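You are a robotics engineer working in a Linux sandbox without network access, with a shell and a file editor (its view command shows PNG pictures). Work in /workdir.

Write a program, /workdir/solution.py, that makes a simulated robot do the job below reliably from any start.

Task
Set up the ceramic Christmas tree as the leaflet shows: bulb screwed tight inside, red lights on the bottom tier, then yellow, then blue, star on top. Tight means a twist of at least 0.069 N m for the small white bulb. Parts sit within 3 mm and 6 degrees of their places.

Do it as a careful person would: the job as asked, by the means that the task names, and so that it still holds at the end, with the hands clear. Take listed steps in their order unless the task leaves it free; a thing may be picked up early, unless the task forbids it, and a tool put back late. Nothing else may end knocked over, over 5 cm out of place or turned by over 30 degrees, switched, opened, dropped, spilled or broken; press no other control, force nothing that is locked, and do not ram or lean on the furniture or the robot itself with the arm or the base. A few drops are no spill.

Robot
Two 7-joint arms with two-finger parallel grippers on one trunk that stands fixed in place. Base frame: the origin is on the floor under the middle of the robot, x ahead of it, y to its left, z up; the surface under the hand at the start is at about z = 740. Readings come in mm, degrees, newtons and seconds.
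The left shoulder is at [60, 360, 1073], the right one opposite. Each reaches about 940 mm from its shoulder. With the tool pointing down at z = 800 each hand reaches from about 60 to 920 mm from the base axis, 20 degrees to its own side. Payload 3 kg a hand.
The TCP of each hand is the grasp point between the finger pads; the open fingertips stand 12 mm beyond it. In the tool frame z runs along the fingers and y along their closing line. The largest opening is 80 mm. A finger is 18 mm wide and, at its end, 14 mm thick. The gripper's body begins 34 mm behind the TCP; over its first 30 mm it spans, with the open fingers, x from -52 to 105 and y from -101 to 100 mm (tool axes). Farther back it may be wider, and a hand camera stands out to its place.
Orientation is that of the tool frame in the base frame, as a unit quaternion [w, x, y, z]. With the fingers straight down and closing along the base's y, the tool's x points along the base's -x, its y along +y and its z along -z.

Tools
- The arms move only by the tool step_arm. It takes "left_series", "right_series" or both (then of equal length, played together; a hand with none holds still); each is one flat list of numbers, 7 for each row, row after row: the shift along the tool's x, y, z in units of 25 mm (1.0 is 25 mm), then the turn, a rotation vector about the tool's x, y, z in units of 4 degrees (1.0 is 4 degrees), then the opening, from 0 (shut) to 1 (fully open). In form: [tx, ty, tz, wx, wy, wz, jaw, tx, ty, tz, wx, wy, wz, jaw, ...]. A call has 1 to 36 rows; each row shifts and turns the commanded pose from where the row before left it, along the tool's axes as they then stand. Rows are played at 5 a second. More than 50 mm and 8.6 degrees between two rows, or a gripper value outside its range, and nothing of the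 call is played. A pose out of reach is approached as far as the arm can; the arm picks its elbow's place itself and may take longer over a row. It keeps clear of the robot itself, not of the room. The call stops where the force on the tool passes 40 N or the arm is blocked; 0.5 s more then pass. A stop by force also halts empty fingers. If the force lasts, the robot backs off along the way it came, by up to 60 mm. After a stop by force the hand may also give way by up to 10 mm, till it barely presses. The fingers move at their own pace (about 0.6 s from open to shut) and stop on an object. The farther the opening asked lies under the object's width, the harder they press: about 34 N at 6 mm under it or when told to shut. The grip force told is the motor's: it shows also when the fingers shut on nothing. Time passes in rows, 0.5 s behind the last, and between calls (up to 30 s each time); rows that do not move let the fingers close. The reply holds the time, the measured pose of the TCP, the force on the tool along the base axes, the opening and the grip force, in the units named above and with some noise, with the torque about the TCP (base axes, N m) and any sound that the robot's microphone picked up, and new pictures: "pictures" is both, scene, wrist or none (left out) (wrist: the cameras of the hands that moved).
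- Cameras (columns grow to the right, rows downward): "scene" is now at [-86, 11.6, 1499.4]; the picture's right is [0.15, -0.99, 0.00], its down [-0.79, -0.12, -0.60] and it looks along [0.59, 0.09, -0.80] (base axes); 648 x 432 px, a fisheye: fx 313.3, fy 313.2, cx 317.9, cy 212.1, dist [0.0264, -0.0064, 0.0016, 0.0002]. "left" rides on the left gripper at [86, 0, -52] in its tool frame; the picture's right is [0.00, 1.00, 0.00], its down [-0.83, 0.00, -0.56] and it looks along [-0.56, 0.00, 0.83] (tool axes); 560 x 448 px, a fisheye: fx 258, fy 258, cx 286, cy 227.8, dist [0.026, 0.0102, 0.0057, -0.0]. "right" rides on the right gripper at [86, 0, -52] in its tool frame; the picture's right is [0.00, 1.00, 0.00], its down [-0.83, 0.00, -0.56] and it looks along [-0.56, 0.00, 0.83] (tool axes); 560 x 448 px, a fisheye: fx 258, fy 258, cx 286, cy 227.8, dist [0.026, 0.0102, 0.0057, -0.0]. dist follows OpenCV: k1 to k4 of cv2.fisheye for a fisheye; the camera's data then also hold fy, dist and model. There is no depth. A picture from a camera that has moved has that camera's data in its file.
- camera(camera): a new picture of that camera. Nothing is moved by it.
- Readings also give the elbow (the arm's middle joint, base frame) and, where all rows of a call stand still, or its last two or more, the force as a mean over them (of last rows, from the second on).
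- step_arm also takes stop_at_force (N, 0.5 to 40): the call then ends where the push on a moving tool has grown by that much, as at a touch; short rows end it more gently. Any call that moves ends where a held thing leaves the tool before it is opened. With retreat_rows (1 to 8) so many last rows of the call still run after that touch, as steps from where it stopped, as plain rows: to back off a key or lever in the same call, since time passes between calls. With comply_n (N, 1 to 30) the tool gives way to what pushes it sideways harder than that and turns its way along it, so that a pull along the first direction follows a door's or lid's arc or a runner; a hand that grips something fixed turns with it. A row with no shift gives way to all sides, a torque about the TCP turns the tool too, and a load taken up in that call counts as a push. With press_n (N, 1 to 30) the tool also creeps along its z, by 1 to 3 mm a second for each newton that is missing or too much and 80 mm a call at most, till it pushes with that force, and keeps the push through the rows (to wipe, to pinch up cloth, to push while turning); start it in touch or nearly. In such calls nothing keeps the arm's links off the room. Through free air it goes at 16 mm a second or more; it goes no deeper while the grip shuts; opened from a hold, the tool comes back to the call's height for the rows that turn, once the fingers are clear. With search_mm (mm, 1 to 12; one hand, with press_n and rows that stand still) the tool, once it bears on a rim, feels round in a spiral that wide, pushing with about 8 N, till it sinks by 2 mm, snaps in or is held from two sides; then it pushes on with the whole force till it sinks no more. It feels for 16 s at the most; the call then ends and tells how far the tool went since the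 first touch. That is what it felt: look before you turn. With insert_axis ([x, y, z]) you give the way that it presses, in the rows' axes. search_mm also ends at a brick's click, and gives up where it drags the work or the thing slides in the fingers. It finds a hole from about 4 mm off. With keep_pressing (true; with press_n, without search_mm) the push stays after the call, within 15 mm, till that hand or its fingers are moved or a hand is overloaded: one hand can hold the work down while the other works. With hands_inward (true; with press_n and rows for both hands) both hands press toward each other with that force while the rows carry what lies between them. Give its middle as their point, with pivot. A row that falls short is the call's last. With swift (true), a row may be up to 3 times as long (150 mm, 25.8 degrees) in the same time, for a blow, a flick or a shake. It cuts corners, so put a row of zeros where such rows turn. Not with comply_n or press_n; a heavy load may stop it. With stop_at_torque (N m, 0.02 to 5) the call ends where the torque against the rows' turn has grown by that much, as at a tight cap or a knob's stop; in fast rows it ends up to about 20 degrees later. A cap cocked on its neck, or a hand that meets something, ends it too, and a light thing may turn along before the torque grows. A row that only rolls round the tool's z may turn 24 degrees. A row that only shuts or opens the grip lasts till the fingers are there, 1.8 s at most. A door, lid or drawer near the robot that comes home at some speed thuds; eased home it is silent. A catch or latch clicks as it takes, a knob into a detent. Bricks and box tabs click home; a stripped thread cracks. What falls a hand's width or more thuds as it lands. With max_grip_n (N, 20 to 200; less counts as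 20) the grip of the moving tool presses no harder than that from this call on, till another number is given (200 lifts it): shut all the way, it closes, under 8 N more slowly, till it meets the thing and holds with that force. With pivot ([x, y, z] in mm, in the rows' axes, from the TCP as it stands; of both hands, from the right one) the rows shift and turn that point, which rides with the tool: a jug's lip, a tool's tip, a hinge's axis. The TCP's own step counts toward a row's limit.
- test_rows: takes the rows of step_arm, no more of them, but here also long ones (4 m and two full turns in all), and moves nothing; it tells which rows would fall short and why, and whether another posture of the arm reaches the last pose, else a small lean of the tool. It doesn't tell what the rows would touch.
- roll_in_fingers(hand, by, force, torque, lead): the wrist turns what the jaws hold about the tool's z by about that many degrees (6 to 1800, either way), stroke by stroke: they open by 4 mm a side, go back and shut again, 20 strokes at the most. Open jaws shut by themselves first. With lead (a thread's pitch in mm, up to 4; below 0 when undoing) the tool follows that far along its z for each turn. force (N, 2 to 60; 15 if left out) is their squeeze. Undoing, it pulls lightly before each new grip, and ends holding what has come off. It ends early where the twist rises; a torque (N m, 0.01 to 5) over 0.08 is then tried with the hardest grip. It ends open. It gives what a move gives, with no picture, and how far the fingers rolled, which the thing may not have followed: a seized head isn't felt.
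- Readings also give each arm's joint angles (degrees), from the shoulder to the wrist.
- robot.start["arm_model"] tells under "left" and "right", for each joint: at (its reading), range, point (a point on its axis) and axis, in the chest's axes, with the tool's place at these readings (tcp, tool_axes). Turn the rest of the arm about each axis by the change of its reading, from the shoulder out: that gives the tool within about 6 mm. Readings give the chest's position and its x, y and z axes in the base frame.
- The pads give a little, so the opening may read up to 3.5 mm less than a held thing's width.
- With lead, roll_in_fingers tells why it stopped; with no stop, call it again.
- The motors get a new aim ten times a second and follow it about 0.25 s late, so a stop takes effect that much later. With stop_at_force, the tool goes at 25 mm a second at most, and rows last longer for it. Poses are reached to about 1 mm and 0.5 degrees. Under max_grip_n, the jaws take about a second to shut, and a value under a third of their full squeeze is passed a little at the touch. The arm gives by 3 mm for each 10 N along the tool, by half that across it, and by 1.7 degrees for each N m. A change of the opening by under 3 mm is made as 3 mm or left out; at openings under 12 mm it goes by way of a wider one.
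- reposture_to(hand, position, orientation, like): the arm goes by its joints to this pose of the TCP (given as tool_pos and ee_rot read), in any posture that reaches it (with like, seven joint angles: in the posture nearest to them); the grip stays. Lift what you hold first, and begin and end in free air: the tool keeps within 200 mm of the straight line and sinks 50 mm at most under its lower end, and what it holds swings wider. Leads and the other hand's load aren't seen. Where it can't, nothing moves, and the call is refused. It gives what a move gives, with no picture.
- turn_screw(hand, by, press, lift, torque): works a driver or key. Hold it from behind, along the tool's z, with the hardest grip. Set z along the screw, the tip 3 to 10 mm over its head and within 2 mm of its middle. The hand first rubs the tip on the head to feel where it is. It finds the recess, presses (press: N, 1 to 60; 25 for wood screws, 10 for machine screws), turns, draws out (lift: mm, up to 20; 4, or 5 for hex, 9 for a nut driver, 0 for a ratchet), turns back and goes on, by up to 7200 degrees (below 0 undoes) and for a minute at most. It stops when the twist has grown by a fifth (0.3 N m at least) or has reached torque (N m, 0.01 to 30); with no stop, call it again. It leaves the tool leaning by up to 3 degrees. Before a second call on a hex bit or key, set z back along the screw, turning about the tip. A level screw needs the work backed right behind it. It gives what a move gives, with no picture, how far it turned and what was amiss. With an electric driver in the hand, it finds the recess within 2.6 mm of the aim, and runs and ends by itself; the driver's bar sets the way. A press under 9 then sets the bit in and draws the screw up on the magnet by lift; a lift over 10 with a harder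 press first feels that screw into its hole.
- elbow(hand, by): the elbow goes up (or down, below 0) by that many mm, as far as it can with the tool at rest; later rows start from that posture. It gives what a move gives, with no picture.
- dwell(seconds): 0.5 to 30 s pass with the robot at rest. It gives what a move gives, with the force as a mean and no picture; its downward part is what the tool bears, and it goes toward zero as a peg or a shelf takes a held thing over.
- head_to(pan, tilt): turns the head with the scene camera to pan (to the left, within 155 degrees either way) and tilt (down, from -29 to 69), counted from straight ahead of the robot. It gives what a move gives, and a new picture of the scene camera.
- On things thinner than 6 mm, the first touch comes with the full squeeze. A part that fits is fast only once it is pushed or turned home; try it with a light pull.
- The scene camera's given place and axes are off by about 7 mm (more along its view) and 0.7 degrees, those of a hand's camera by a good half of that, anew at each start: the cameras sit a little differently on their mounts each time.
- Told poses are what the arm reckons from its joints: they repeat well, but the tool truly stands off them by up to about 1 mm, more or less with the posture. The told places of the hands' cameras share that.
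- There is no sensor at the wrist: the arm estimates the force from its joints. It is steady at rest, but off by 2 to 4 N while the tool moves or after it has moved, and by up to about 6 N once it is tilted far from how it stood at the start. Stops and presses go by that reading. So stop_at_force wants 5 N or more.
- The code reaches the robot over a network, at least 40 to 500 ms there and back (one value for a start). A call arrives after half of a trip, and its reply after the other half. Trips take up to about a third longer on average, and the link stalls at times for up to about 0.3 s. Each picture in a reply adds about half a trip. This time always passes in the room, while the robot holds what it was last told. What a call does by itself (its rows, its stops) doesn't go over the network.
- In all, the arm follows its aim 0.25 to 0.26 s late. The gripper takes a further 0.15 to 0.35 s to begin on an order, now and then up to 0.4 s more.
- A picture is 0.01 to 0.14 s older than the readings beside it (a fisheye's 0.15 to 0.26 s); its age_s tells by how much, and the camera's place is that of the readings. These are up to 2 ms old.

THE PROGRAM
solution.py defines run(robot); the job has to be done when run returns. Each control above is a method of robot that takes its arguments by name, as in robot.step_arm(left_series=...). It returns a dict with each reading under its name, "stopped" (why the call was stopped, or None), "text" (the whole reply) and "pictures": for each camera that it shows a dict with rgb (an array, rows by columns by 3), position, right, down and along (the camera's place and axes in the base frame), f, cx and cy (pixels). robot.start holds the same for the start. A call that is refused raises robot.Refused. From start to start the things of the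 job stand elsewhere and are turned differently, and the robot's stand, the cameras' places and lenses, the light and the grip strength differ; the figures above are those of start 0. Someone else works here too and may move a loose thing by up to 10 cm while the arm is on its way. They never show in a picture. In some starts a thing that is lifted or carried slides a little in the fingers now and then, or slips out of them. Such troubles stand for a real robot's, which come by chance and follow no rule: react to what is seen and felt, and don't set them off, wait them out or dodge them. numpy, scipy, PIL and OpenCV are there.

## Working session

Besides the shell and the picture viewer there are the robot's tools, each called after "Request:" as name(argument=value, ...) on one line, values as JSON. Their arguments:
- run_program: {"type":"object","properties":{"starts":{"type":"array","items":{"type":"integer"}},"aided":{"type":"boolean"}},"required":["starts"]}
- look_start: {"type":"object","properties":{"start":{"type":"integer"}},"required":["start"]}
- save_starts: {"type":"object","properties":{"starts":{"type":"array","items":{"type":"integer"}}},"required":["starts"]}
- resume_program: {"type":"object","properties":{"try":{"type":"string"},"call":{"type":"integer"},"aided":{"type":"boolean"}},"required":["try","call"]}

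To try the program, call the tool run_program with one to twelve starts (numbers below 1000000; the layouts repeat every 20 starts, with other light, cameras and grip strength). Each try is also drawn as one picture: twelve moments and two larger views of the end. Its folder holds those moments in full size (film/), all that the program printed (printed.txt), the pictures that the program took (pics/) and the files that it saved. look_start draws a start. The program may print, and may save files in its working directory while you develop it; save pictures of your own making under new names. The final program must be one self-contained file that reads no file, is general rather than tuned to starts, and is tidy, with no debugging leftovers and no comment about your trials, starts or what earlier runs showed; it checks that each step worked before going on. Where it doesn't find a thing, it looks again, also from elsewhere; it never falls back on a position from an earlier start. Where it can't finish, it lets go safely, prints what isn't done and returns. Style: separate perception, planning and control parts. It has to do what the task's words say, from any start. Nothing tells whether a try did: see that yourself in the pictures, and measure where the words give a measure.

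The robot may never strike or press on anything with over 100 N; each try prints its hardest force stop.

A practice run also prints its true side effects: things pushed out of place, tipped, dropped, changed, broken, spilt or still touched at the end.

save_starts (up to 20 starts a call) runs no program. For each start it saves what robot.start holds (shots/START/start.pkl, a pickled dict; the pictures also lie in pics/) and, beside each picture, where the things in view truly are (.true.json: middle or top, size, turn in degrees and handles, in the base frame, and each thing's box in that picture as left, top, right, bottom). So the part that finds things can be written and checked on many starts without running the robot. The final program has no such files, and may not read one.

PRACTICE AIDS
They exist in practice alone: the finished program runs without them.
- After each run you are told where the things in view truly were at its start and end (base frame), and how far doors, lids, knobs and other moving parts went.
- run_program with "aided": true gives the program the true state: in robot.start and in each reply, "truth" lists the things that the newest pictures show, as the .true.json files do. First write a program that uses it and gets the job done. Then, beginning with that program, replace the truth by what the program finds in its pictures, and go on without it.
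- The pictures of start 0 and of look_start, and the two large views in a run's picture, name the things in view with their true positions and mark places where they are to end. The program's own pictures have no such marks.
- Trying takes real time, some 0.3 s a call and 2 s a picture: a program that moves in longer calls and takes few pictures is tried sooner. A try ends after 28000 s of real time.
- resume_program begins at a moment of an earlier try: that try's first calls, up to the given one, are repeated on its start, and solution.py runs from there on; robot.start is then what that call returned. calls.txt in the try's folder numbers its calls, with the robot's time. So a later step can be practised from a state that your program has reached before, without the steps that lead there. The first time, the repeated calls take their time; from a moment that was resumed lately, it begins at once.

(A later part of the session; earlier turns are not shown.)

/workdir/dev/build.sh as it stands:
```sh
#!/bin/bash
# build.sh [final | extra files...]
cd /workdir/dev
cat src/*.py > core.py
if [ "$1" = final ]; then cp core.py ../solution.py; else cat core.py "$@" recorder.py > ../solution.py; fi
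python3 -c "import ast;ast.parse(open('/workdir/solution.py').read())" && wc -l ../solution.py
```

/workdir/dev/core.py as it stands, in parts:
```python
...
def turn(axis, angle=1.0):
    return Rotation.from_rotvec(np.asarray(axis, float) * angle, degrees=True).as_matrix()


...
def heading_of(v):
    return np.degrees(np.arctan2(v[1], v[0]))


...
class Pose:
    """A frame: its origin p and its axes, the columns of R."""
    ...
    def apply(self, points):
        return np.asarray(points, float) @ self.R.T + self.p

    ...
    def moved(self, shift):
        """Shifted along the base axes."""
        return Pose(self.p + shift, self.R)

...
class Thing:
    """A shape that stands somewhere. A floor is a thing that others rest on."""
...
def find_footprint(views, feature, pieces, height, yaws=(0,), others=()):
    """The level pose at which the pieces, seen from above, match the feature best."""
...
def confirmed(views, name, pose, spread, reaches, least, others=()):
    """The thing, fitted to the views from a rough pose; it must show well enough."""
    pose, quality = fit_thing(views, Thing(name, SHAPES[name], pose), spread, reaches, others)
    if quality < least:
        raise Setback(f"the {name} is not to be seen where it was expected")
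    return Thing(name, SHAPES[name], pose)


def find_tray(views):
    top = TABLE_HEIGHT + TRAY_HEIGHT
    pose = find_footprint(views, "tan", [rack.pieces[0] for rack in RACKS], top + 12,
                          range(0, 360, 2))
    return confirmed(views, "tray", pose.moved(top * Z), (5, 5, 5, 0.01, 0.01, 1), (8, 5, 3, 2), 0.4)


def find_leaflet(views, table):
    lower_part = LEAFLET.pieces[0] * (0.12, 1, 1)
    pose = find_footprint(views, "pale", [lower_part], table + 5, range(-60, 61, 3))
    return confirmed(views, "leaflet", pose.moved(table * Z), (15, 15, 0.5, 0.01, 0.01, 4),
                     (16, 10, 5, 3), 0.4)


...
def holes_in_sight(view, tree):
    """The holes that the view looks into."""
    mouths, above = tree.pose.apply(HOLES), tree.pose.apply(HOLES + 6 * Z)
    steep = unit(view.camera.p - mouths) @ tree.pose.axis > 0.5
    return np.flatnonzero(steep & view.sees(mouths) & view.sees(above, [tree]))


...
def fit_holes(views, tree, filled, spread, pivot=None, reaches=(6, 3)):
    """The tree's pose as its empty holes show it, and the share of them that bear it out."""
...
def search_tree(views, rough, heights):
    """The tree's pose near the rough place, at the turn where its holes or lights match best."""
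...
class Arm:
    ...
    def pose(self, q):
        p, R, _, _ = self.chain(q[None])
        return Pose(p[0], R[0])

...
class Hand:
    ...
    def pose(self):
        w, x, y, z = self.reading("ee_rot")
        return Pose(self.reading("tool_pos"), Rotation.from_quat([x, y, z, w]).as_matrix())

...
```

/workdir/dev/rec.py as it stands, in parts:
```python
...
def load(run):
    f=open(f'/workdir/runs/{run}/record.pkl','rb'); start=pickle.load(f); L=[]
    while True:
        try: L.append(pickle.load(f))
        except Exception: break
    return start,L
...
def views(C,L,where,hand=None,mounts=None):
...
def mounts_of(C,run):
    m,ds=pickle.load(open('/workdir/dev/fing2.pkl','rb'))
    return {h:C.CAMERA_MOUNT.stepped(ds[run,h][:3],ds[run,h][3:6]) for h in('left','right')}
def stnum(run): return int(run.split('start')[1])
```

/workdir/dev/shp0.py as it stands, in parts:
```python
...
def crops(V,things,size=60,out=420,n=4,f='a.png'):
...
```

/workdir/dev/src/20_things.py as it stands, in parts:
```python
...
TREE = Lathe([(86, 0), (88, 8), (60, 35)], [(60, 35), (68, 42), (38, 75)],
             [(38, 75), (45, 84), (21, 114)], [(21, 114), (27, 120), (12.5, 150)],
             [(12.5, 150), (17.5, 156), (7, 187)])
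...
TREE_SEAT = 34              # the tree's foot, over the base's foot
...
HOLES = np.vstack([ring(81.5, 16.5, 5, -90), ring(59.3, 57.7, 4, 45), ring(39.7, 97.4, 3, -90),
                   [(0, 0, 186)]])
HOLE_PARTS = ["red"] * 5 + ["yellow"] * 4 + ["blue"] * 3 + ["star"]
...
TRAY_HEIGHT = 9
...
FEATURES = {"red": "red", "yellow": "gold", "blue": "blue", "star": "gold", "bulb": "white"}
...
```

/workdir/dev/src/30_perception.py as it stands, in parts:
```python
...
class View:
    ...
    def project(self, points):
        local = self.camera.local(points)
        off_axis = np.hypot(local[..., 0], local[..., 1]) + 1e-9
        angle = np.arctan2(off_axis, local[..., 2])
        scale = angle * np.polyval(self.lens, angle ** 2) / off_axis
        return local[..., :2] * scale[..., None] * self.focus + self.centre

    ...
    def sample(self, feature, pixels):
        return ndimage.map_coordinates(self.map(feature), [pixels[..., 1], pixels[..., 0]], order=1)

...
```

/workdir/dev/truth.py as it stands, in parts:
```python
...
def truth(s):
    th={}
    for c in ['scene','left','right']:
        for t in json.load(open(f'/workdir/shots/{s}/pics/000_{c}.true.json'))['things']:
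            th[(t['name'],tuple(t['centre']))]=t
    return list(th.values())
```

```bash
cd /workdir/dev; cat src/40_planning.py src/50_control.py; cat rec.py t_scene.py recorder.py collect1.py
```

```text
# ======================================================================================
# Planning: postures, clearances, paths and grips
# ======================================================================================

class Arm:
    """The kinematics of one arm, for many postures at once."""

    NEUTRAL = np.array([10, 10, 5, 110, 0, 70, -45.0])
    PULL = np.array([120, 120, 90, 200, 110, 200, 300.0])
    COMFORT = np.array([(-120, 120), (-70, 70), (-120, 120), (50, 150), (-120, 120), (30, 150),
                        (-185, 95.0)])
    SEEDS = np.array([NEUTRAL, (50, 30, -40, 100, 50, 70, 0), (-30, 30, 50, 100, -50, 70, 0)])
    RADII = np.array([55, 55, 60, 55, 55, 80, 80, 80, 90, 80.0])

    def __init__(self, start, side):
        model = start["arm_model"][side]
        chest = Pose(start["chest position"], np.transpose(start["chest axes"]))
        self.zero = np.array(model["at"], float)
        self.limits = np.array(model["range"], float) + (6, -6)
        self.limits[3, 0], self.limits[5, 0] = 25, 12    # neither stretched nor a straight wrist
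        self.points = chest.apply(model["point"])
        self.axes = unit(np.array(model["axis"]) @ chest.R.T)
        self.cross = np.array([np.cross(np.eye(3), axis) for axis in self.axes])
        self.tool = chest @ Pose(model["tcp"],
                                 Rotation.from_matrix(np.transpose(model["tool_axes"])).as_matrix())

    def chain(self, q):
        """The tool's places and orientations, and the joints' points and axes."""
        a = np.radians(q - self.zero)[..., None, None]
        turns = np.eye(3) + np.sin(a) * self.cross + (1 - np.cos(a)) * (self.cross @ self.cross)
        R, shift = np.tile(np.eye(3), (len(q), 1, 1)), np.zeros((len(q), 3))
        points, axes = np.empty((len(q), 7, 3)), np.empty((len(q), 7, 3))
        for i in range(7):
            points[:, i], axes[:, i] = R @ self.points[i] + shift, R @ self.axes[i]
            R = R @ turns[:, i]
            shift = points[:, i] - R @ self.points[i]
        return R @ self.tool.p + shift, R @ self.tool.R, points, axes

    def pose(self, q):
        p, R, _, _ = self.chain(q[None])
        return Pose(p[0], R[0])

    def balls(self, q):
        """The middles of balls that cover the wrist, the forearm and the upper arm."""
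        p, R, points, axes = self.chain(q)
        shoulder, elbow, wrist = points[:, 1], points[:, 3], points[:, 5]
        return np.stack([p - 180 * R[..., 2], p - 230 * R[..., 2], wrist,
                         wrist - 55 * axes[:, 5], wrist + 55 * axes[:, 5],
                         *[wrist + t * (elbow - wrist) for t in (0.3, 0.5, 0.75, 1)],
                         (shoulder + elbow) / 2], 1)

    def strain(self, q):
        """How awkward the postures are, and the slope of that."""
        over = (q - np.clip(q, *self.COMFORT.T)) / 15
        off = (q - self.NEUTRAL) / self.PULL
        return (over ** 2 + off ** 2).sum(1), 2 * over / 15 + 2 * off / self.PULL

    def settle(self, p, R, q, steps, easing):
        """Moves postures onto the poses; gives them with their strain, infinite if they fail."""
        q, middle = q.copy(), self.limits[6].mean()
        for step in range(steps + 1):
            at, facing, points, axes = self.chain(q)
            error = np.hstack([(p - at) / 300,
                               Rotation.from_matrix(R @ facing.swapaxes(1, 2)).as_rotvec()])
            if step == steps:
                break
            J = np.concatenate([np.cross(axes, at[:, None] - points) / 300, axes], 2)
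            ease = np.clip(-self.strain(q)[1] * easing * (step < steps - 4), -0.15, 0.15)
            rest = error - np.einsum("nij,ni->nj", J, ease)
            weights = np.linalg.solve(J.swapaxes(1, 2) @ J + 0.002 * np.eye(6), rest[..., None])
            change = ease + (J @ weights)[..., 0]
            q += np.degrees(change / np.maximum(1, np.abs(change).max(1, keepdims=True) / 0.5))
            q[:, 6] = (q[:, 6] - middle + 180) % 360 - 180 + middle
            q[:, :6] = np.clip(q[:, :6], *self.limits[:6].T)
        reached = (np.abs(error).max(1) < 0.003) & (np.abs(q[:, 6] - middle)
                                                    < self.limits[6, 1] - middle)
        return q, np.where(reached, self.strain(q)[0], np.inf)

    def solve(self, p, R):
        """The least awkward posture for each pose."""
        count, seeds = len(p), len(self.SEEDS)
        q, strain = self.settle(np.repeat(p, seeds, 0), np.repeat(R, seeds, 0),
                                np.tile(self.SEEDS, (count, 1)), 30, 3.0)
        best = np.arange(count) * seeds + strain.reshape(count, seeds).argmin(1)
        return q[best], strain[best]


class Space:
    """The room as one hand finds it: obstacles, its opening, and what it carries."""

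    BODY = np.vstack([block.surface(14) for block in HAND_BLOCKS])
    BODY_MARGIN, ARM_MARGIN, FAR = 4, 8, 30

    def __init__(self, arm, things, opening, load=None):
        self.arm, self.things = arm, things
        blocks = finger_blocks(opening)
        fingers = [b.surface(4) for b in blocks[:2]] + [b.surface(8) for b in blocks[2:]]
        near = np.vstack(fingers + ([load.points()] if load else []))
        self.cloud = np.vstack([near, self.BODY])
        self.margins = np.r_[np.zeros(len(near)), np.full(len(self.BODY), self.BODY_MARGIN)]

    def gaps(self, points, margins):
        """For each set of points, its least gap to the obstacles and that to the floors."""
        flat, margins = points.reshape(-1, 3), np.tile(margins, len(points))
        reach = margins.max() + self.FAR
        gaps = np.full((2, len(flat)), float(self.FAR))
        low, high = flat.min(0) - reach, flat.max(0) + reach
        for thing in self.things:
            corners = thing.points()
            first, last = corners.min(0), corners.max(0)
            if (first > high).any() or (last < low).any():
                continue
            near = np.flatnonzero(flat[:, 2] < last[2] + reach)
            for i in (0, 1):
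                near = near[(flat[near, i] > first[i] - reach) & (flat[near, i] < last[i] + reach)]
            if len(near):
                row = gaps[int(thing.floor)]
                row[near] = np.minimum(row[near], thing.distance(flat[near]) - margins[near])
        return gaps.reshape(2, len(points), -1).min(2)

    def hand_gaps(self, p, R):
        return self.gaps(self.cloud @ R.swapaxes(1, 2) + p[:, None], self.margins)

    def arm_gap(self, q):
        return self.gaps(self.arm.balls(q), self.arm.RADII + self.ARM_MARGIN).min(0)

    def posture_gap(self, q):
        return np.minimum(self.hand_gaps(*self.arm.chain(q)[:2]).min(0), self.arm_gap(q))

    def rate(self, routes, least=1.0, ample=6.0):
        """Rates routes, which are lists of tool poses of one length, passed in straight lines.

        Gives a score for each (minus infinity if it can't be done) and its first posture.
        """
        p = np.array([[pose.p for pose in route] for route in routes])
        R = np.array([[pose.R for pose in route] for route in routes])
        gap, strain = np.full(len(routes), float(ample)), np.zeros(len(routes))
        q = np.zeros((len(routes), 7))
        for k in reversed(range(p.shape[1])):
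            live = np.flatnonzero(gap >= least)
            if len(live):
                to_things, to_floors = self.hand_gaps(p[live, k], R[live, k])
                gap[live] = np.minimum(gap[live], np.where(to_floors > 0.3, to_things, -np.inf))
        live = np.flatnonzero(gap >= least)
        for k in reversed(range(p.shape[1])):
            if not len(live):
                break
            if k == p.shape[1] - 1:
                found, cost = self.arm.solve(p[live, k], R[live, k])
            else:
                found, cost = self.arm.settle(p[live, k], R[live, k], q[live], 8, 0.0)
                cost[np.abs(found - q[live]).max(1) > 100] = np.inf
            cost[self.arm_gap(found) < 0] = np.inf
            q[live], strain[live] = found, np.maximum(strain[live], cost)
            live = live[np.isfinite(cost)]
        return np.where(gap >= least, gap - ample - strain, -np.inf), q

    def transit(self, start, goal):
        """Postures that lead from one to the other by straight moves of the joints."""
        wanted = min(20, *self.posture_gap(np.array([start, goal]))) - 2

        def clear(*postures):
            return all(self.posture_gap(np.linspace(a, b, 2 + int(np.abs(b - a).max() / 3))).min()
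                       >= wanted for a, b in zip(postures, postures[1:]))

        def raised(q, height):
            pose = self.arm.pose(q)
            p = np.array([[*pose.p[:2], max(height, pose.p[2] + 10)]])
            return self.arm.settle(p, pose.R[None], q[None], 12, 0.0)[0][0]

        if clear(start, goal):
            return [goal]
        lowest = min(self.arm.pose(q).p[2] for q in (start, goal))
        heights = lowest + np.array([50, 100, 170, 250, 330])
        for height in heights:
            first, last = raised(start, height), raised(goal, height)
            for way in ([first], [last], [first, last]):
                if clear(start, *way, goal):
                    return [*way, goal]
        random = np.random.default_rng(0)
        for _ in range(150):
            first, last = (raised(q, random.choice(heights)) for q in (start, goal))
            between = np.clip((first + last) / 2 + random.normal(0, 25, 7), *self.arm.limits.T)
            if clear(first, between, last) and clear(start, first) and clear(last, goal):
                return [first, between, last, goal]
        raise Setback("there is no free way for the arm")


def arm_as_things(arm, q, pose, opening):
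    """An arm with its hand, as obstacles for the other one."""
    return [Thing("arm", Balls(arm.balls(q[None])[0], arm.RADII), Pose()),
            *hand_as_things(pose, opening)]


# ======================================================================================
# Control
# ======================================================================================

class Link:
    """Calls the robot and keeps its newest readings."""

    def __init__(self, robot):
        self.robot, self.readings = robot, dict(robot.start)

    def call(self, tool, **arguments):
        try:
            reply = getattr(self.robot, tool)(**arguments)
        except self.robot.Refused as refusal:
            raise Setback(f"{tool} was refused: {refusal}") from None
        self.readings.update(reply)
        return reply


class Hand:
    """One arm with its gripper and its camera."""

    ROWS_PER_CALL = 36
    LONGEST_SWING = 50      # of any joint but the last, in one change of posture

    def __init__(self, link, side):
        self.link, self.side = link, side
        self.arm = Arm(link.robot.start, side)
        self.mount = CAMERA_MOUNT
        self.opening = FULLY_OPEN
        self.load = None    # the thing it holds, with its pose in the tool frame

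    def reading(self, name):
        return np.array(self.link.readings[f"{self.side}_{name}"], float)

    @property
    def pose(self):
        w, x, y, z = self.reading("ee_rot")
        return Pose(self.reading("tool_pos"), Rotation.from_quat([x, y, z, w]).as_matrix())

    @property
    def posture(self):
        return self.reading("joint angles")

    @property
    def width(self):
        return float(self.reading("grip_width"))

    def play(self, steps, pictures="none", **options):
        """Plays steps (shift, rotation); gives the last reply."""
        rows = [[*shift / 25, *rotation / 4, self.opening / FULLY_OPEN]
                for shift, rotation in steps]
        for first in range(0, len(rows), self.ROWS_PER_CALL):
            batch = rows[first:first + self.ROWS_PER_CALL]
            reply = self.link.call(
                "step_arm", **{f"{self.side}_series": np.ravel(batch).tolist()}, **options,
                pictures=pictures if first + len(batch) == len(rows) else "none")
            if reply["stopped"]:
                break
        return reply

    def steps_through(self, poses, step, turn_step):
        path = [self.pose]
        for pose in poses:
            path += path[-1].path_to(pose, step, turn_step)
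        return [a.step_to(b) for a, b in zip(path, path[1:])]

    def pause(self, rows):
        return [(np.zeros(3), np.zeros(3))] * rows

    def move(self, *poses, step=25, turn_step=8, settle=0, **options):
        """Goes through the poses in straight lines."""
        reply = self.play(self.steps_through(poses, step, turn_step) + self.pause(settle), **options)
        if reply["stopped"]:
            raise Setback(f"the {self.side} hand was stopped: {reply['stopped']}")
        return reply

    def feel(self, *poses, force=7, step=5):
        """Goes slowly through the poses till it meets something; tells how far it fell short."""
        self.play(self.steps_through(poses, step, 4), stop_at_force=force)
        return np.linalg.norm(poses[-1].p - self.pose.p)

    def follow(self, postures):
        """Goes by the joints through the postures."""
        for goal in postures:
            start = self.posture
            count = 1 + int(np.abs(goal - start)[:6].max() / self.LONGEST_SWING)
            for q in np.linspace(start, goal, count + 1)[1:]:
                pose = self.arm.pose(q)
                x, y, z, w = Rotation.from_matrix(pose.R).as_quat().tolist()
                reply = self.link.call("reposture_to", hand=self.side, position=pose.p.tolist(),
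                                       orientation=[w, x, y, z], like=q.tolist())
                if reply["stopped"] or np.linalg.norm(self.pose.p - pose.p) > 10:
                    raise Setback(f"the {self.side} arm didn't arrive: {reply['stopped']}")

    def set_opening(self, opening, **options):
        self.opening = opening
        self.play(self.pause(1), **options)

    def look(self, *poses, **options):
        """Goes through the poses, comes to rest and takes a picture."""
        reply = self.move(*poses, settle=2, pictures="wrist", **options)
        return View(reply["pictures"][self.side], self.pose, self.mount, self.width)


import pickle,cv2,numpy as np,sys
sys.path.insert(0,'/workdir/dev')
np.set_printoptions(suppress=True,linewidth=200)
def unpack(r):
    if isinstance(r,str): return r
    r=dict(r); r['pictures']={k:dict(p,rgb=cv2.imdecode(p['rgb'],1)) for k,p in r['pictures'].items()}; return r
def load(run):
    f=open(f'/workdir/runs/{run}/record.pkl','rb'); start=pickle.load(f); L=[]
    while True:
        try: L.append(pickle.load(f))
        except Exception: break
    return start,L
def toolpose(C,r,h):
    w,x,y,z=r[h+'_ee_rot']; return C.Pose(r[h+'_tool_pos'],C.Rotation.from_quat([x,y,z,w]).as_matrix())
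def views(C,L,where,hand=None,mounts=None):
    out=[]
    for i,(tool,k,r,stack) in enumerate(L):
        if isinstance(r,str) or where not in stack or not r['pictures']: continue
        r=unpack(r)
        for h,p in r['pictures'].items():
            if h=='scene' or (hand and h!=hand): continue
            v=C.View(p,toolpose(C,r,h),mounts[h] if mounts else C.CAMERA_MOUNT,r[h+'_grip_width']); v.side=h; v.call=i+1; v.reply=r; out.append(v)
    return out
import glob,json
from truth import truth
RUNS=sorted(p.split('/')[-1] for p in glob.glob('/workdir/runs/01[45]_start*'))
def short(n):
    for k in('red','yellow','blue','star','bulb','base','tree'):
        if k in n: return k
    return n
def mounts_of(C,run):
    m,ds=pickle.load(open('/workdir/dev/fing2.pkl','rb'))
    return {h:C.CAMERA_MOUNT.stepped(ds[run,h][:3],ds[run,h][3:6]) for h in('left','right')}
def stnum(run): return int(run.split('start')[1])
from shp0 import *
OUT={}
for run in sys.argv[1:] or RUNS:
    st,L=load(run); T=truth(stnum(run)%20); V=views(C,L,'survey',None,mounts_of(C,run)); t0=time.time()
    S=Scene(V); s=run[-2:]+' n=%d %s'%(len(S.loose),S.filled)
    for p in S.loose:
        t=min([t for t in T if short(t['name'])==p.name],key=lambda t:np.linalg.norm(p.middle-t['centre'])); e=np.linalg.norm(p.middle-t['centre'])
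        if e>8: s+=' FALSE %s %s'%(p.name,p.middle.round())
        elif t['tilt']>20 or p.pose.tilt>10: s+=' (%s e%.0f t%.0f/%d h%.0f y%d)'%(p.name[:3],e,p.pose.tilt,t['tilt'],heading_of(p.pose.axis),t['yaw'])
    print(s,'%.0fs'%(time.time()-t0),flush=True); OUT[stnum(run)]=dict(leaf=S.leaflet.pose,loose=[(p.name,p.pose) for p in S.loose])
if len(sys.argv)==1: pickle.dump(OUT,open('scenes.pkl','wb'))


# ---- development only: records every call
import pickle, sys, time, traceback
_run = run
def _pack(reply):
    r = dict(reply)
    r["pictures"] = {k: dict(p, rgb=cv2.imencode(".png", np.ascontiguousarray(p["rgb"]))[1]) for k, p in (reply.get("pictures") or {}).items()}
    return r
class _Recorder:
    def __init__(s, robot):
        s._r, s.start, s.Refused = robot, robot.start, robot.Refused
        s._f = open("record.pkl", "wb"); pickle.dump(_pack(robot.start), s._f); s._n = 0
    def __getattr__(s, tool):
        def call(**k):
            stack = []; f = sys._getframe(1)
            while f and len(stack) < 12: stack.append(f.f_code.co_name); f = f.f_back
            try: reply = getattr(s._r, tool)(**k)
            except s._r.Refused as e:
                pickle.dump((tool, k, str(e), stack), s._f); s._f.flush(); raise
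            pickle.dump((tool, k, _pack(reply), stack), s._f); s._f.flush()
            return reply
        return call
def run(robot):
    t = time.time(); c = time.process_time()
    try: _run(_Recorder(robot))
    except Exception: print(traceback.format_exc()[-1500:])
    print("real %.0f s, cpu %.0f s" % (time.time() - t, time.process_time() - c))
def run(robot):
    link=Link(robot); hands={s:Hand(link,s) for s in('left','right')}; sg={'left':1,'right':-1}
    T=robot.start['truth']
    slab=[Thing('slab',TABLE,Pose((0,0,975)))]
    def go(h,pose,things=slab):
        o=hands['left' if h.side=='right' else 'right']
        sp=Space(h.arm,things+arm_as_things(o.arm,o.posture,o.pose,o.opening),h.opening)
        s,q=sp.rate([[pose]])
        if not np.isfinite(s[0]): return False
        h.follow(sp.transit(h.posture,q[0]))
        e=np.abs(h.posture-q[0]).max()
        if e>5: print('posture off',h.side,q[0].round(),h.posture.round())
        return True
    def campose(p,az,el,): return Pose(p,pointing(az,55.7-el)@CAMERA_MOUNT.R)@CAMERA_MOUNT.inverse()
    def calib(h):
        go(h,campose((340,sg[h.side]*200,1130),0,115))
        for w in (20,50,80):
            h.set_opening(w); h.look()
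    def survey(h):
        for x,y,el in((440,400,80),(620,390,90),(590,130,80),(430,110,75)):
            if go(h,campose((x,sg[h.side]*y,1135),0,el)): h.look()
    def tree(h):
        t=[t for t in T if t['name']=='ceramic tree'][0]; c=np.array(t['centre'])
        for az,el,d in((0,90,(0,0,1100)),(-60,70,(-30,40,1085)),(-120,80,(40,60,1110)),(60,60,(-60,-90,1080)),(-20,50,(-150,-70,1090)),(-20,100,(-100,0,1150)),(-150,65,(30,-40,1100)),(0,70,(0,-150,1100))):
            if go(h,campose((c[0]+d[0],c[1]+d[1],d[2]),az*sg[h.side],el)): h.look()
    rest=lambda h:go(h,Pose((330,sg[h.side]*520,1150),DOWN))
    for h in hands.values(): h.move(Pose((*h.pose.p[:2],1120),h.pose.R))
    for h in hands.values(): rest(h)
    for h in hands.values():
        calib(h); survey(h); tree(h); rest(h)
```

```bash
cd /workdir/dev; cat shp0.py truth.py; ./build.sh collect1.py; python3 - <<'E'
from shp0 import *
for t in truth(10): print({k:v for k,v in t.items() if k not in('box',)})
E
```

```text
from t_surv import *
BA=pickle.load(open('ba2.pkl','rb'))
def old(run,st,tag=None):
    out=[]
    for p in pickle.load(open(f'/workdir/runs/{run}/shots.pkl','rb')):
        if p['cam']=='scene' or (tag is not None and p['tag']!=tag): continue
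        h=p['cam']; d=BA[st,h][0]; v=View(p,toolpose(C,p['state'],h),CAMERA_MOUNT.stepped(d[:3],d[3:]),p['state'][h+'_grip_width']); v.tag=p['tag']; v.side=h; out.append(v)
    return out
def crops(V,things,size=60,out=420,n=4,f='a.png'):
    I=[]
    for v,t in zip(V,things if isinstance(things,list) else [things]*len(V)):
        c=v.project(t.middle); half=size*258/np.linalg.norm(v.camera.p-t.middle); k=out/2/half
        A=np.array([[k,0,out/2-k*c[0]],[0,k,out/2-k*c[1]]]); im=cv2.warpAffine(v.rgb,A,(out,out),flags=cv2.INTER_CUBIC)
        P=v.project(t.pose.apply(HOLES)) if t.name=='holes' else np.vstack([v.project(p) for _,p,_ in edges_of(t.name)(v,t.pose)])
        for u in P@A[:,:2].T+A[:,2]: cv2.circle(im,tuple(np.int32(np.round(u))),1,(255,0,255) if t.name!='red' else (0,255,255),-1)
        I.append(im[::-1,::-1])
    while len(I)%n: I.append(I[0]*0)
    cv2.imwrite(f,np.vstack([np.hstack(I[k:k+n]) for k in range(0,len(I),n)])[...,::-1])
if __name__=='__main__':
    V=old('013_start0',0); print([(v.tag,v.side[0]) for v in V])
    V=[v for v in V if v.tag=='base']+old('006_start0',0)[5:6]
    t=Thing('base',BASE,Pose((552,-7,749))); t.pose,q=fit_thing(V[:-1],t,(2,2,.01,.01,.01,.01)); print(t.pose.p,q)
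    crops(V,t,75,540,3)
import json
def truth(s):
    th={}
    for c in ['scene','left','right']:
        for t in json.load(open(f'/workdir/shots/{s}/pics/000_{c}.true.json'))['things']:
            th[(t['name'],tuple(t['centre']))]=t
    return list(th.values())
1199 ../solution.py
{'name': 'tree base', 'centre': [692.0, 49.0, 770.0], 'size': [124.0, 124.0, 42.0], 'yaw': 32.0, 'tilt': 0, 'foot_top_z': [749.0, 791.0]}
{'name': 'ceramic tree', 'centre': [679.0, 266.0, 842.0], 'size': [173.0, 176.0, 187.0], 'yaw': 66.0, 'tilt': 0, 'foot_top_z': [749.0, 936.0]}
{'name': 'red peg light', 'centre': [515.0, -55.0, 766.0], 'size': [12.0, 12.0, 34.0], 'yaw': -175.0, 'tilt': 0, 'foot_top_z': [749.0, 782.0]}
{'name': 'red peg light', 'centre': [586.0, -328.0, 766.0], 'size': [12.0, 12.0, 34.0], 'yaw': -66.0, 'tilt': 0, 'foot_top_z': [749.0, 782.0]}
{'name': 'red peg light', 'centre': [727.0, -253.0, 766.0], 'size': [12.0, 12.0, 34.0], 'yaw': 93.0, 'tilt': 0, 'foot_top_z': [749.0, 782.0]}
{'name': 'red peg light', 'centre': [577.0, -12.0, 766.0], 'size': [12.0, 12.0, 34.0], 'yaw': -105.0, 'tilt': 0, 'foot_top_z': [749.0, 782.0]}
{'name': 'red peg light', 'centre': [505.0, -199.0, 757.0], 'size': [12.0, 12.0, 34.0], 'yaw': 177.0, 'tilt': 0, 'foot_top_z': [740.0, 774.0]}
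{'name': 'yellow peg light', 'centre': [704.0, -184.0, 766.0], 'size': [12.0, 12.0, 34.0], 'yaw': -14.0, 'tilt': 0, 'foot_top_z': [749.0, 782.0]}
{'name': 'yellow peg light', 'centre': [595.0, -117.0, 755.0], 'size': [12.0, 12.0, 34.0], 'yaw': 79.0, 'tilt': 90, 'foot_top_z': [746.0, 763.0]}
{'name': 'yellow peg light', 'centre': [510.0, -350.0, 757.0], 'size': [12.0, 12.0, 34.0], 'yaw': 159.0, 'tilt': 0, 'foot_top_z': [740.0, 774.0]}
{'name': 'yellow peg light', 'centre': [520.0, -166.0, 766.0], 'size': [12.0, 12.0, 34.0], 'yaw': -47.0, 'tilt': 0, 'foot_top_z': [749.0, 782.0]}
{'name': 'blue peg light', 'centre': [503.0, 100.0, 757.0], 'size': [12.0, 12.0, 34.0], 'yaw': -34.0, 'tilt': 0, 'foot_top_z': [740.0, 774.0]}
{'name': 'blue peg light', 'centre': [572.0, 111.0, 766.0], 'size': [12.0, 12.0, 34.0], 'yaw': 96.0, 'tilt': 0, 'foot_top_z': [749.0, 782.0]}
{'name': 'blue peg light', 'centre': [731.0, -101.0, 766.0], 'size': [12.0, 12.0, 34.0], 'yaw': -62.0, 'tilt': 0, 'foot_top_z': [749.0, 782.0]}
{'name': 'orange star', 'centre': [690.0, -280.0, 780.0], 'size': [40.0, 10.0, 56.0], 'yaw': -90.0, 'tilt': 0, 'foot_top_z': [752.0, 808.0]}
{'name': 'small white bulb', 'centre': [463.0, 299.0, 750.0], 'size': [21.0, 21.0, 47.0], 'yaw': -28.0, 'tilt': 88, 'foot_top_z': [736.0, 764.0]}
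```

```bash
cd /workdir/dev; cat t_surv.py | head -30; cat > d1.py <<'E'
from shp0 import *
import cProfile,pstats
for run in ['015_start30']:
    st,L=load(run); T=truth(stnum(run)%20); V=views(C,L,'survey',None,mounts_of(C,run))
    tray=find_tray(V); table=tray.pose.p[2]-9; leaf=find_leaflet(V,table)
    print([(t['centre'],t['yaw']) for t in T if 'ceramic' in t['name']],table)
    rough = find_footprint(V, "green", TREE.pieces[:1], table + 35, others=[leaf]); print(rough.p)
    tree = confirmed(V, "tree", rough.moved((table + 20) * Z), (15, 15, 20, 0.01, 0.01, 0.01),(20, 14, 9, 5), 0.2); print(tree.pose.p)
    heights = table + np.array([0, TRAY_HEIGHT, TREE_SEAT, TRAY_HEIGHT + TREE_SEAT])
    tree.pose = search_tree(V, tree.pose.p, heights[np.argsort(abs(heights - tree.pose.p[2]))[:2]]); print(tree.pose.p,heading_of(tree.pose.R[:,0]))
    p,q=fit_holes(V,tree,set(),(3,3,2,.5,.5,2)); print(p.p,heading_of(p.R[:,0]),q)
    print([len(holes_in_sight(v,tree)) for v in V])
    crops(V,Thing('holes',TREE,p),110,400,4)
E
python3 d1.py
```

```text
from rec import *; import core as C,time
from core import *
def draw(V,things,f='a.png',sel=None,scale=1):
    I=[]
    for v in V if sel is None else [V[k] for k in sel]:
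        im=cv2.resize(v.rgb,None,fx=scale,fy=scale,interpolation=cv2.INTER_CUBIC).copy()
        for t in things:
            if t.name=='tree': P=v.project(t.pose.apply(HOLES))
            else: P=np.vstack([v.project(p) for _,p,_ in edges_of(t.name)(v,t.pose)])
            for u in (P+.5)*scale-.5: cv2.circle(im,tuple(np.int32(np.round(u))),1,(255,0,255),-1)
        I.append(im[::-1,::-1])
    n=3 if len(I)>4 else 2
    while len(I)%n: I.append(I[0]*0)
    cv2.imwrite(f,np.vstack([np.hstack(I[k:k+n]) for k in range(0,len(I),n)])[...,::-1])
if __name__=='__main__':
  for run in sys.argv[1:] or RUNS:
    st,L=load(run); T=truth(stnum(run)%20); V=views(C,L,'survey',None,mounts_of(C,run)); t0=time.time()
    g=lambda n:[t for t in T if short(t['name'])==n][0]
    star=g('star'); tt=Pose((*star['centre'][:2],752),turn(Z,star['yaw']+90))@Pose((-50,360,-3))
    tray=find_tray(V); table=tray.pose.p[2]-9; out=[tray]
    s='%s tray %s %.1f'%(run[-2:],(tray.pose.p-tt.p).round(1),heading_of(tray.pose.R[:,0])-star['yaw']-90)
    try:
        leaf=find_leaflet(V,table); out+=[leaf]; s+=' leaf %s %.0f'%(leaf.pose.p.round(),heading_of(leaf.pose.R[:,0]))
        tree=find_tree(V,table,(),[leaf]); out+=[tree]; s+=' tree %s %.1f t%.1f'%((tree.pose.p-[*g('tree')['centre'][:2],749]).round(1),heading_of(tree.pose.R[:,0])-g('tree')['yaw'],tree.pose.tilt)
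        base=find_base(V,table,[leaf,tree]); out+=[base]; s+=' base %s t%.1f'%((base.middle-g('base')['centre']).round(1),base.pose.tilt)
    except Setback as e: s+=' !! '+str(e)
    print(s,'%.0fs'%(time.time()-t0),flush=True)
    if len(sys.argv)>1: draw(V,out,sel=[1,2,3,6],scale=1.5)
[([679.0, 266.0, 842.0], 66.0)] 740.9325880070688
[672. 256.   0.]
[676.52534987 266.69258604 750.65568208]
[676.52534987 266.69258604 749.93258801] -24.0
[677.84300839 266.31580005 748.37030667] -24.112645392343914 0.3333333333333333
[6, 10, 13, 6, 1, 0, 9, 9]
```

View /workdir/dev/a.png

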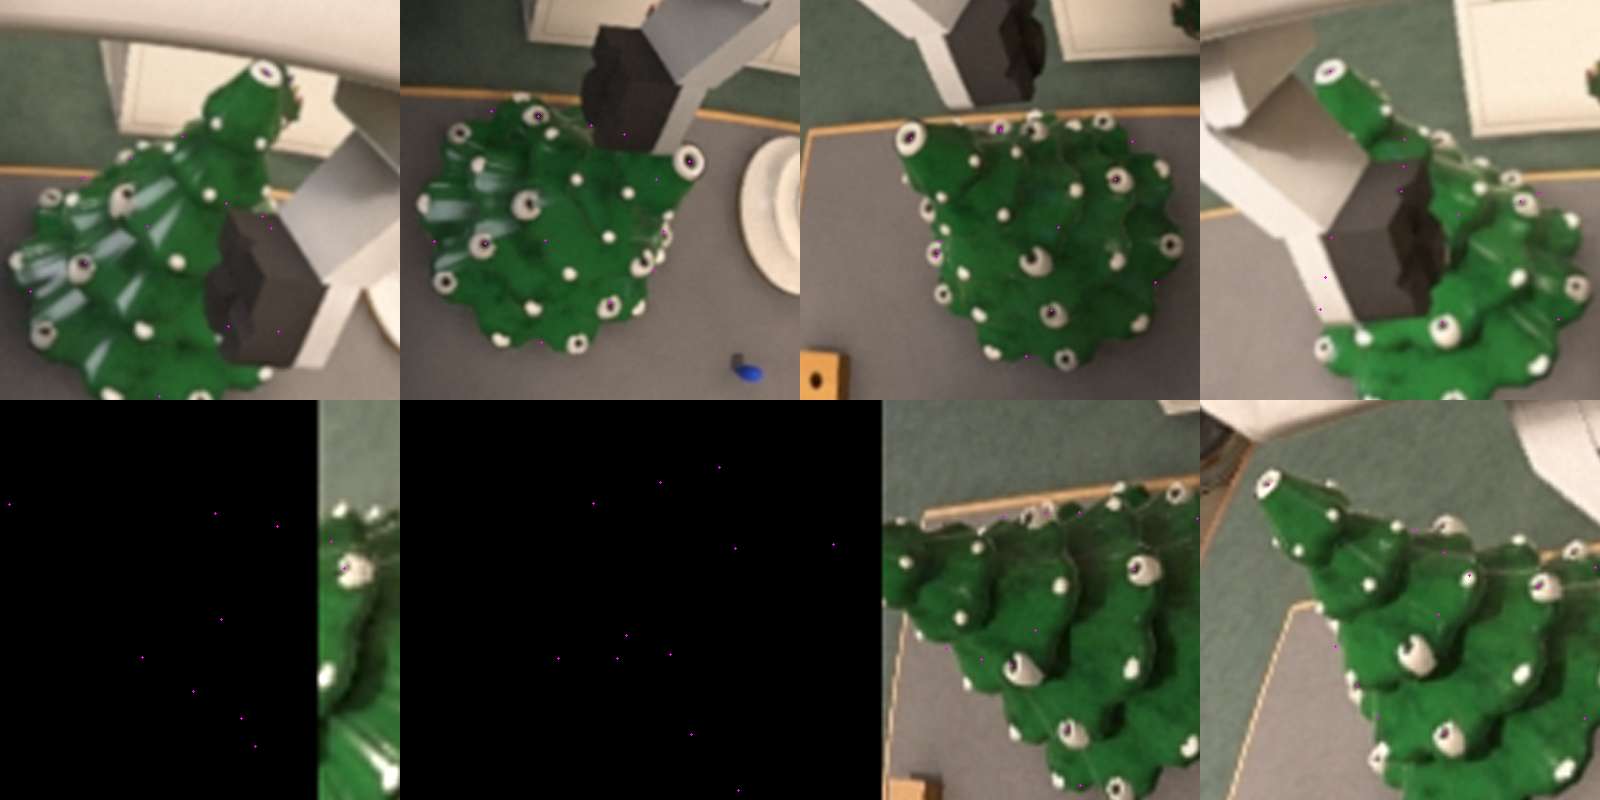

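```bash
cd /workdir/dev; cat >> d1.py <<'E'
    for yaw in (66,-24):
        P=Pose((679,266,749),turn(Z,yaw)).apply(HOLES)
        print(yaw)
        for v in V: print(np.round(v.sample('near hole',v.project(P)).clip(0,1),1), np.round([v.sample(FEATURES[n],v.project(p[None]+10*Z))[0] for n,p in zip(HOLE_PARTS,P)],1))
E
python3 d1.py
```

```text
[([679.0, 266.0, 842.0], 66.0)] 740.9325880070688
[672. 256.   0.]
[676.52534987 266.69258604 750.65568208]
[676.52534987 266.69258604 749.93258801] -24.0
[677.84300839 266.31580005 748.37030667] -24.112645392343914 0.3333333333333333
[6, 10, 13, 6, 1, 0, 9, 9]
66
[0.1 0.2 0.6 0.2 0.  0.8 0.1 0.3 0.5 0.  1.  0.1 0.8] [0. 0. 0. 0. 0. 0. 0. 0. 0. 0. 0. 0. 0.]
[0.3 0.6 1.  1.  0.2 1.  0.9 0.2 1.  0.  1.  0.7 1. ] [0. 0. 0. 0. 0. 0. 0. 0. 0. 0. 0. 0. 0.]
[0.8 0.1 0.6 0.7 0.9 0.6 0.9 1.  0.4 0.7 0.6 0.7 1. ] [0. 0. 0. 0. 0. 0. 0. 0. 0. 0. 0. 0. 0.]
[0.  0.  0.1 0.2 0.4 0.  0.6 0.2 0.  0.  0.  0.  0.5] [0. 0. 0. 0. 0. 0. 0. 0. 0. 0. 0. 0. 0.]
[0. 0. 0. 0. 0. 0. 0. 0. 0. 0. 0. 0. 0.] [0. 0. 0. 0. 0. 0. 0. 0. 0. 0. 0. 0. 0.]
[0. 0. 0. 0. 0. 0. 0. 0. 0. 0. 0. 0. 0.] [0. 0. 0. 0. 0. 0. 0. 0. 0. 0. 0. 0. 0.]
[0.4 0.1 0.6 0.5 0.6 0.2 0.2 0.3 0.  0.2 0.2 0.4 0. ] [0. 0. 0. 0. 0. 0. 0. 0. 0. 0. 0. 0. 0.]
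[0.  0.  0.  0.  0.  0.6 0.1 0.  0.2 0.  0.8 0.5 0. ] [0. 0. 0. 0. 0. 0. 0. 0. 0. 0. 0. 0. 0.]
-24
[0.  0.  0.1 0.5 0.2 0.5 0.8 0.1 0.3 0.6 0.7 0.4 0.8] [0. 0. 0. 0. 0. 0. 0. 0. 0. 0. 0. 0. 0.]
[0.3 0.  0.1 0.3 0.1 1.  1.  0.9 0.2 0.1 0.2 0.  1. ] [0. 0. 0. 0. 0. 0. 0. 0. 0. 0. 0. 0. 0.]
[0.1 0.1 0.4 0.6 0.1 0.4 0.6 0.9 1.  0.  0.4 0.5 1. ] [0. 0. 0. 0. 0. 0. 0. 0. 0. 0. 0. 0. 0.]
[0.6 0.2 0.2 0.  0.4 0.  0.  0.6 0.2 0.1 0.2 1.  0.5] [0. 0. 0. 0. 0. 0. 0. 0. 0. 0. 0. 0. 0.]
[1.  0.8 1.  0.  0.  0.  0.  0.  0.  0.  0.  0.  0. ] [0. 0. 0. 0. 0. 0. 0. 0. 0. 0. 0. 0. 0.]
[0.9 1.  0.  0.  0.  0.  0.  0.  0.  0.  0.  0.  0. ] [0. 0. 0. 0. 0. 0. 0. 0. 0. 0. 0. 0. 0.]
[0.4 0.6 1.  0.4 1.  0.  0.2 0.2 0.3 0.  0.1 0.3 0. ] [0. 0. 0. 0. 0. 0. 0. 0. 0. 0. 0. 0. 0.]
[0.5 0.7 0.1 0.6 1.  0.2 0.6 0.1 0.  0.  0.1 0.2 0. ] [0. 0. 0. 0. 0. 0. 0. 0. 0. 0. 0. 0. 0.]
```

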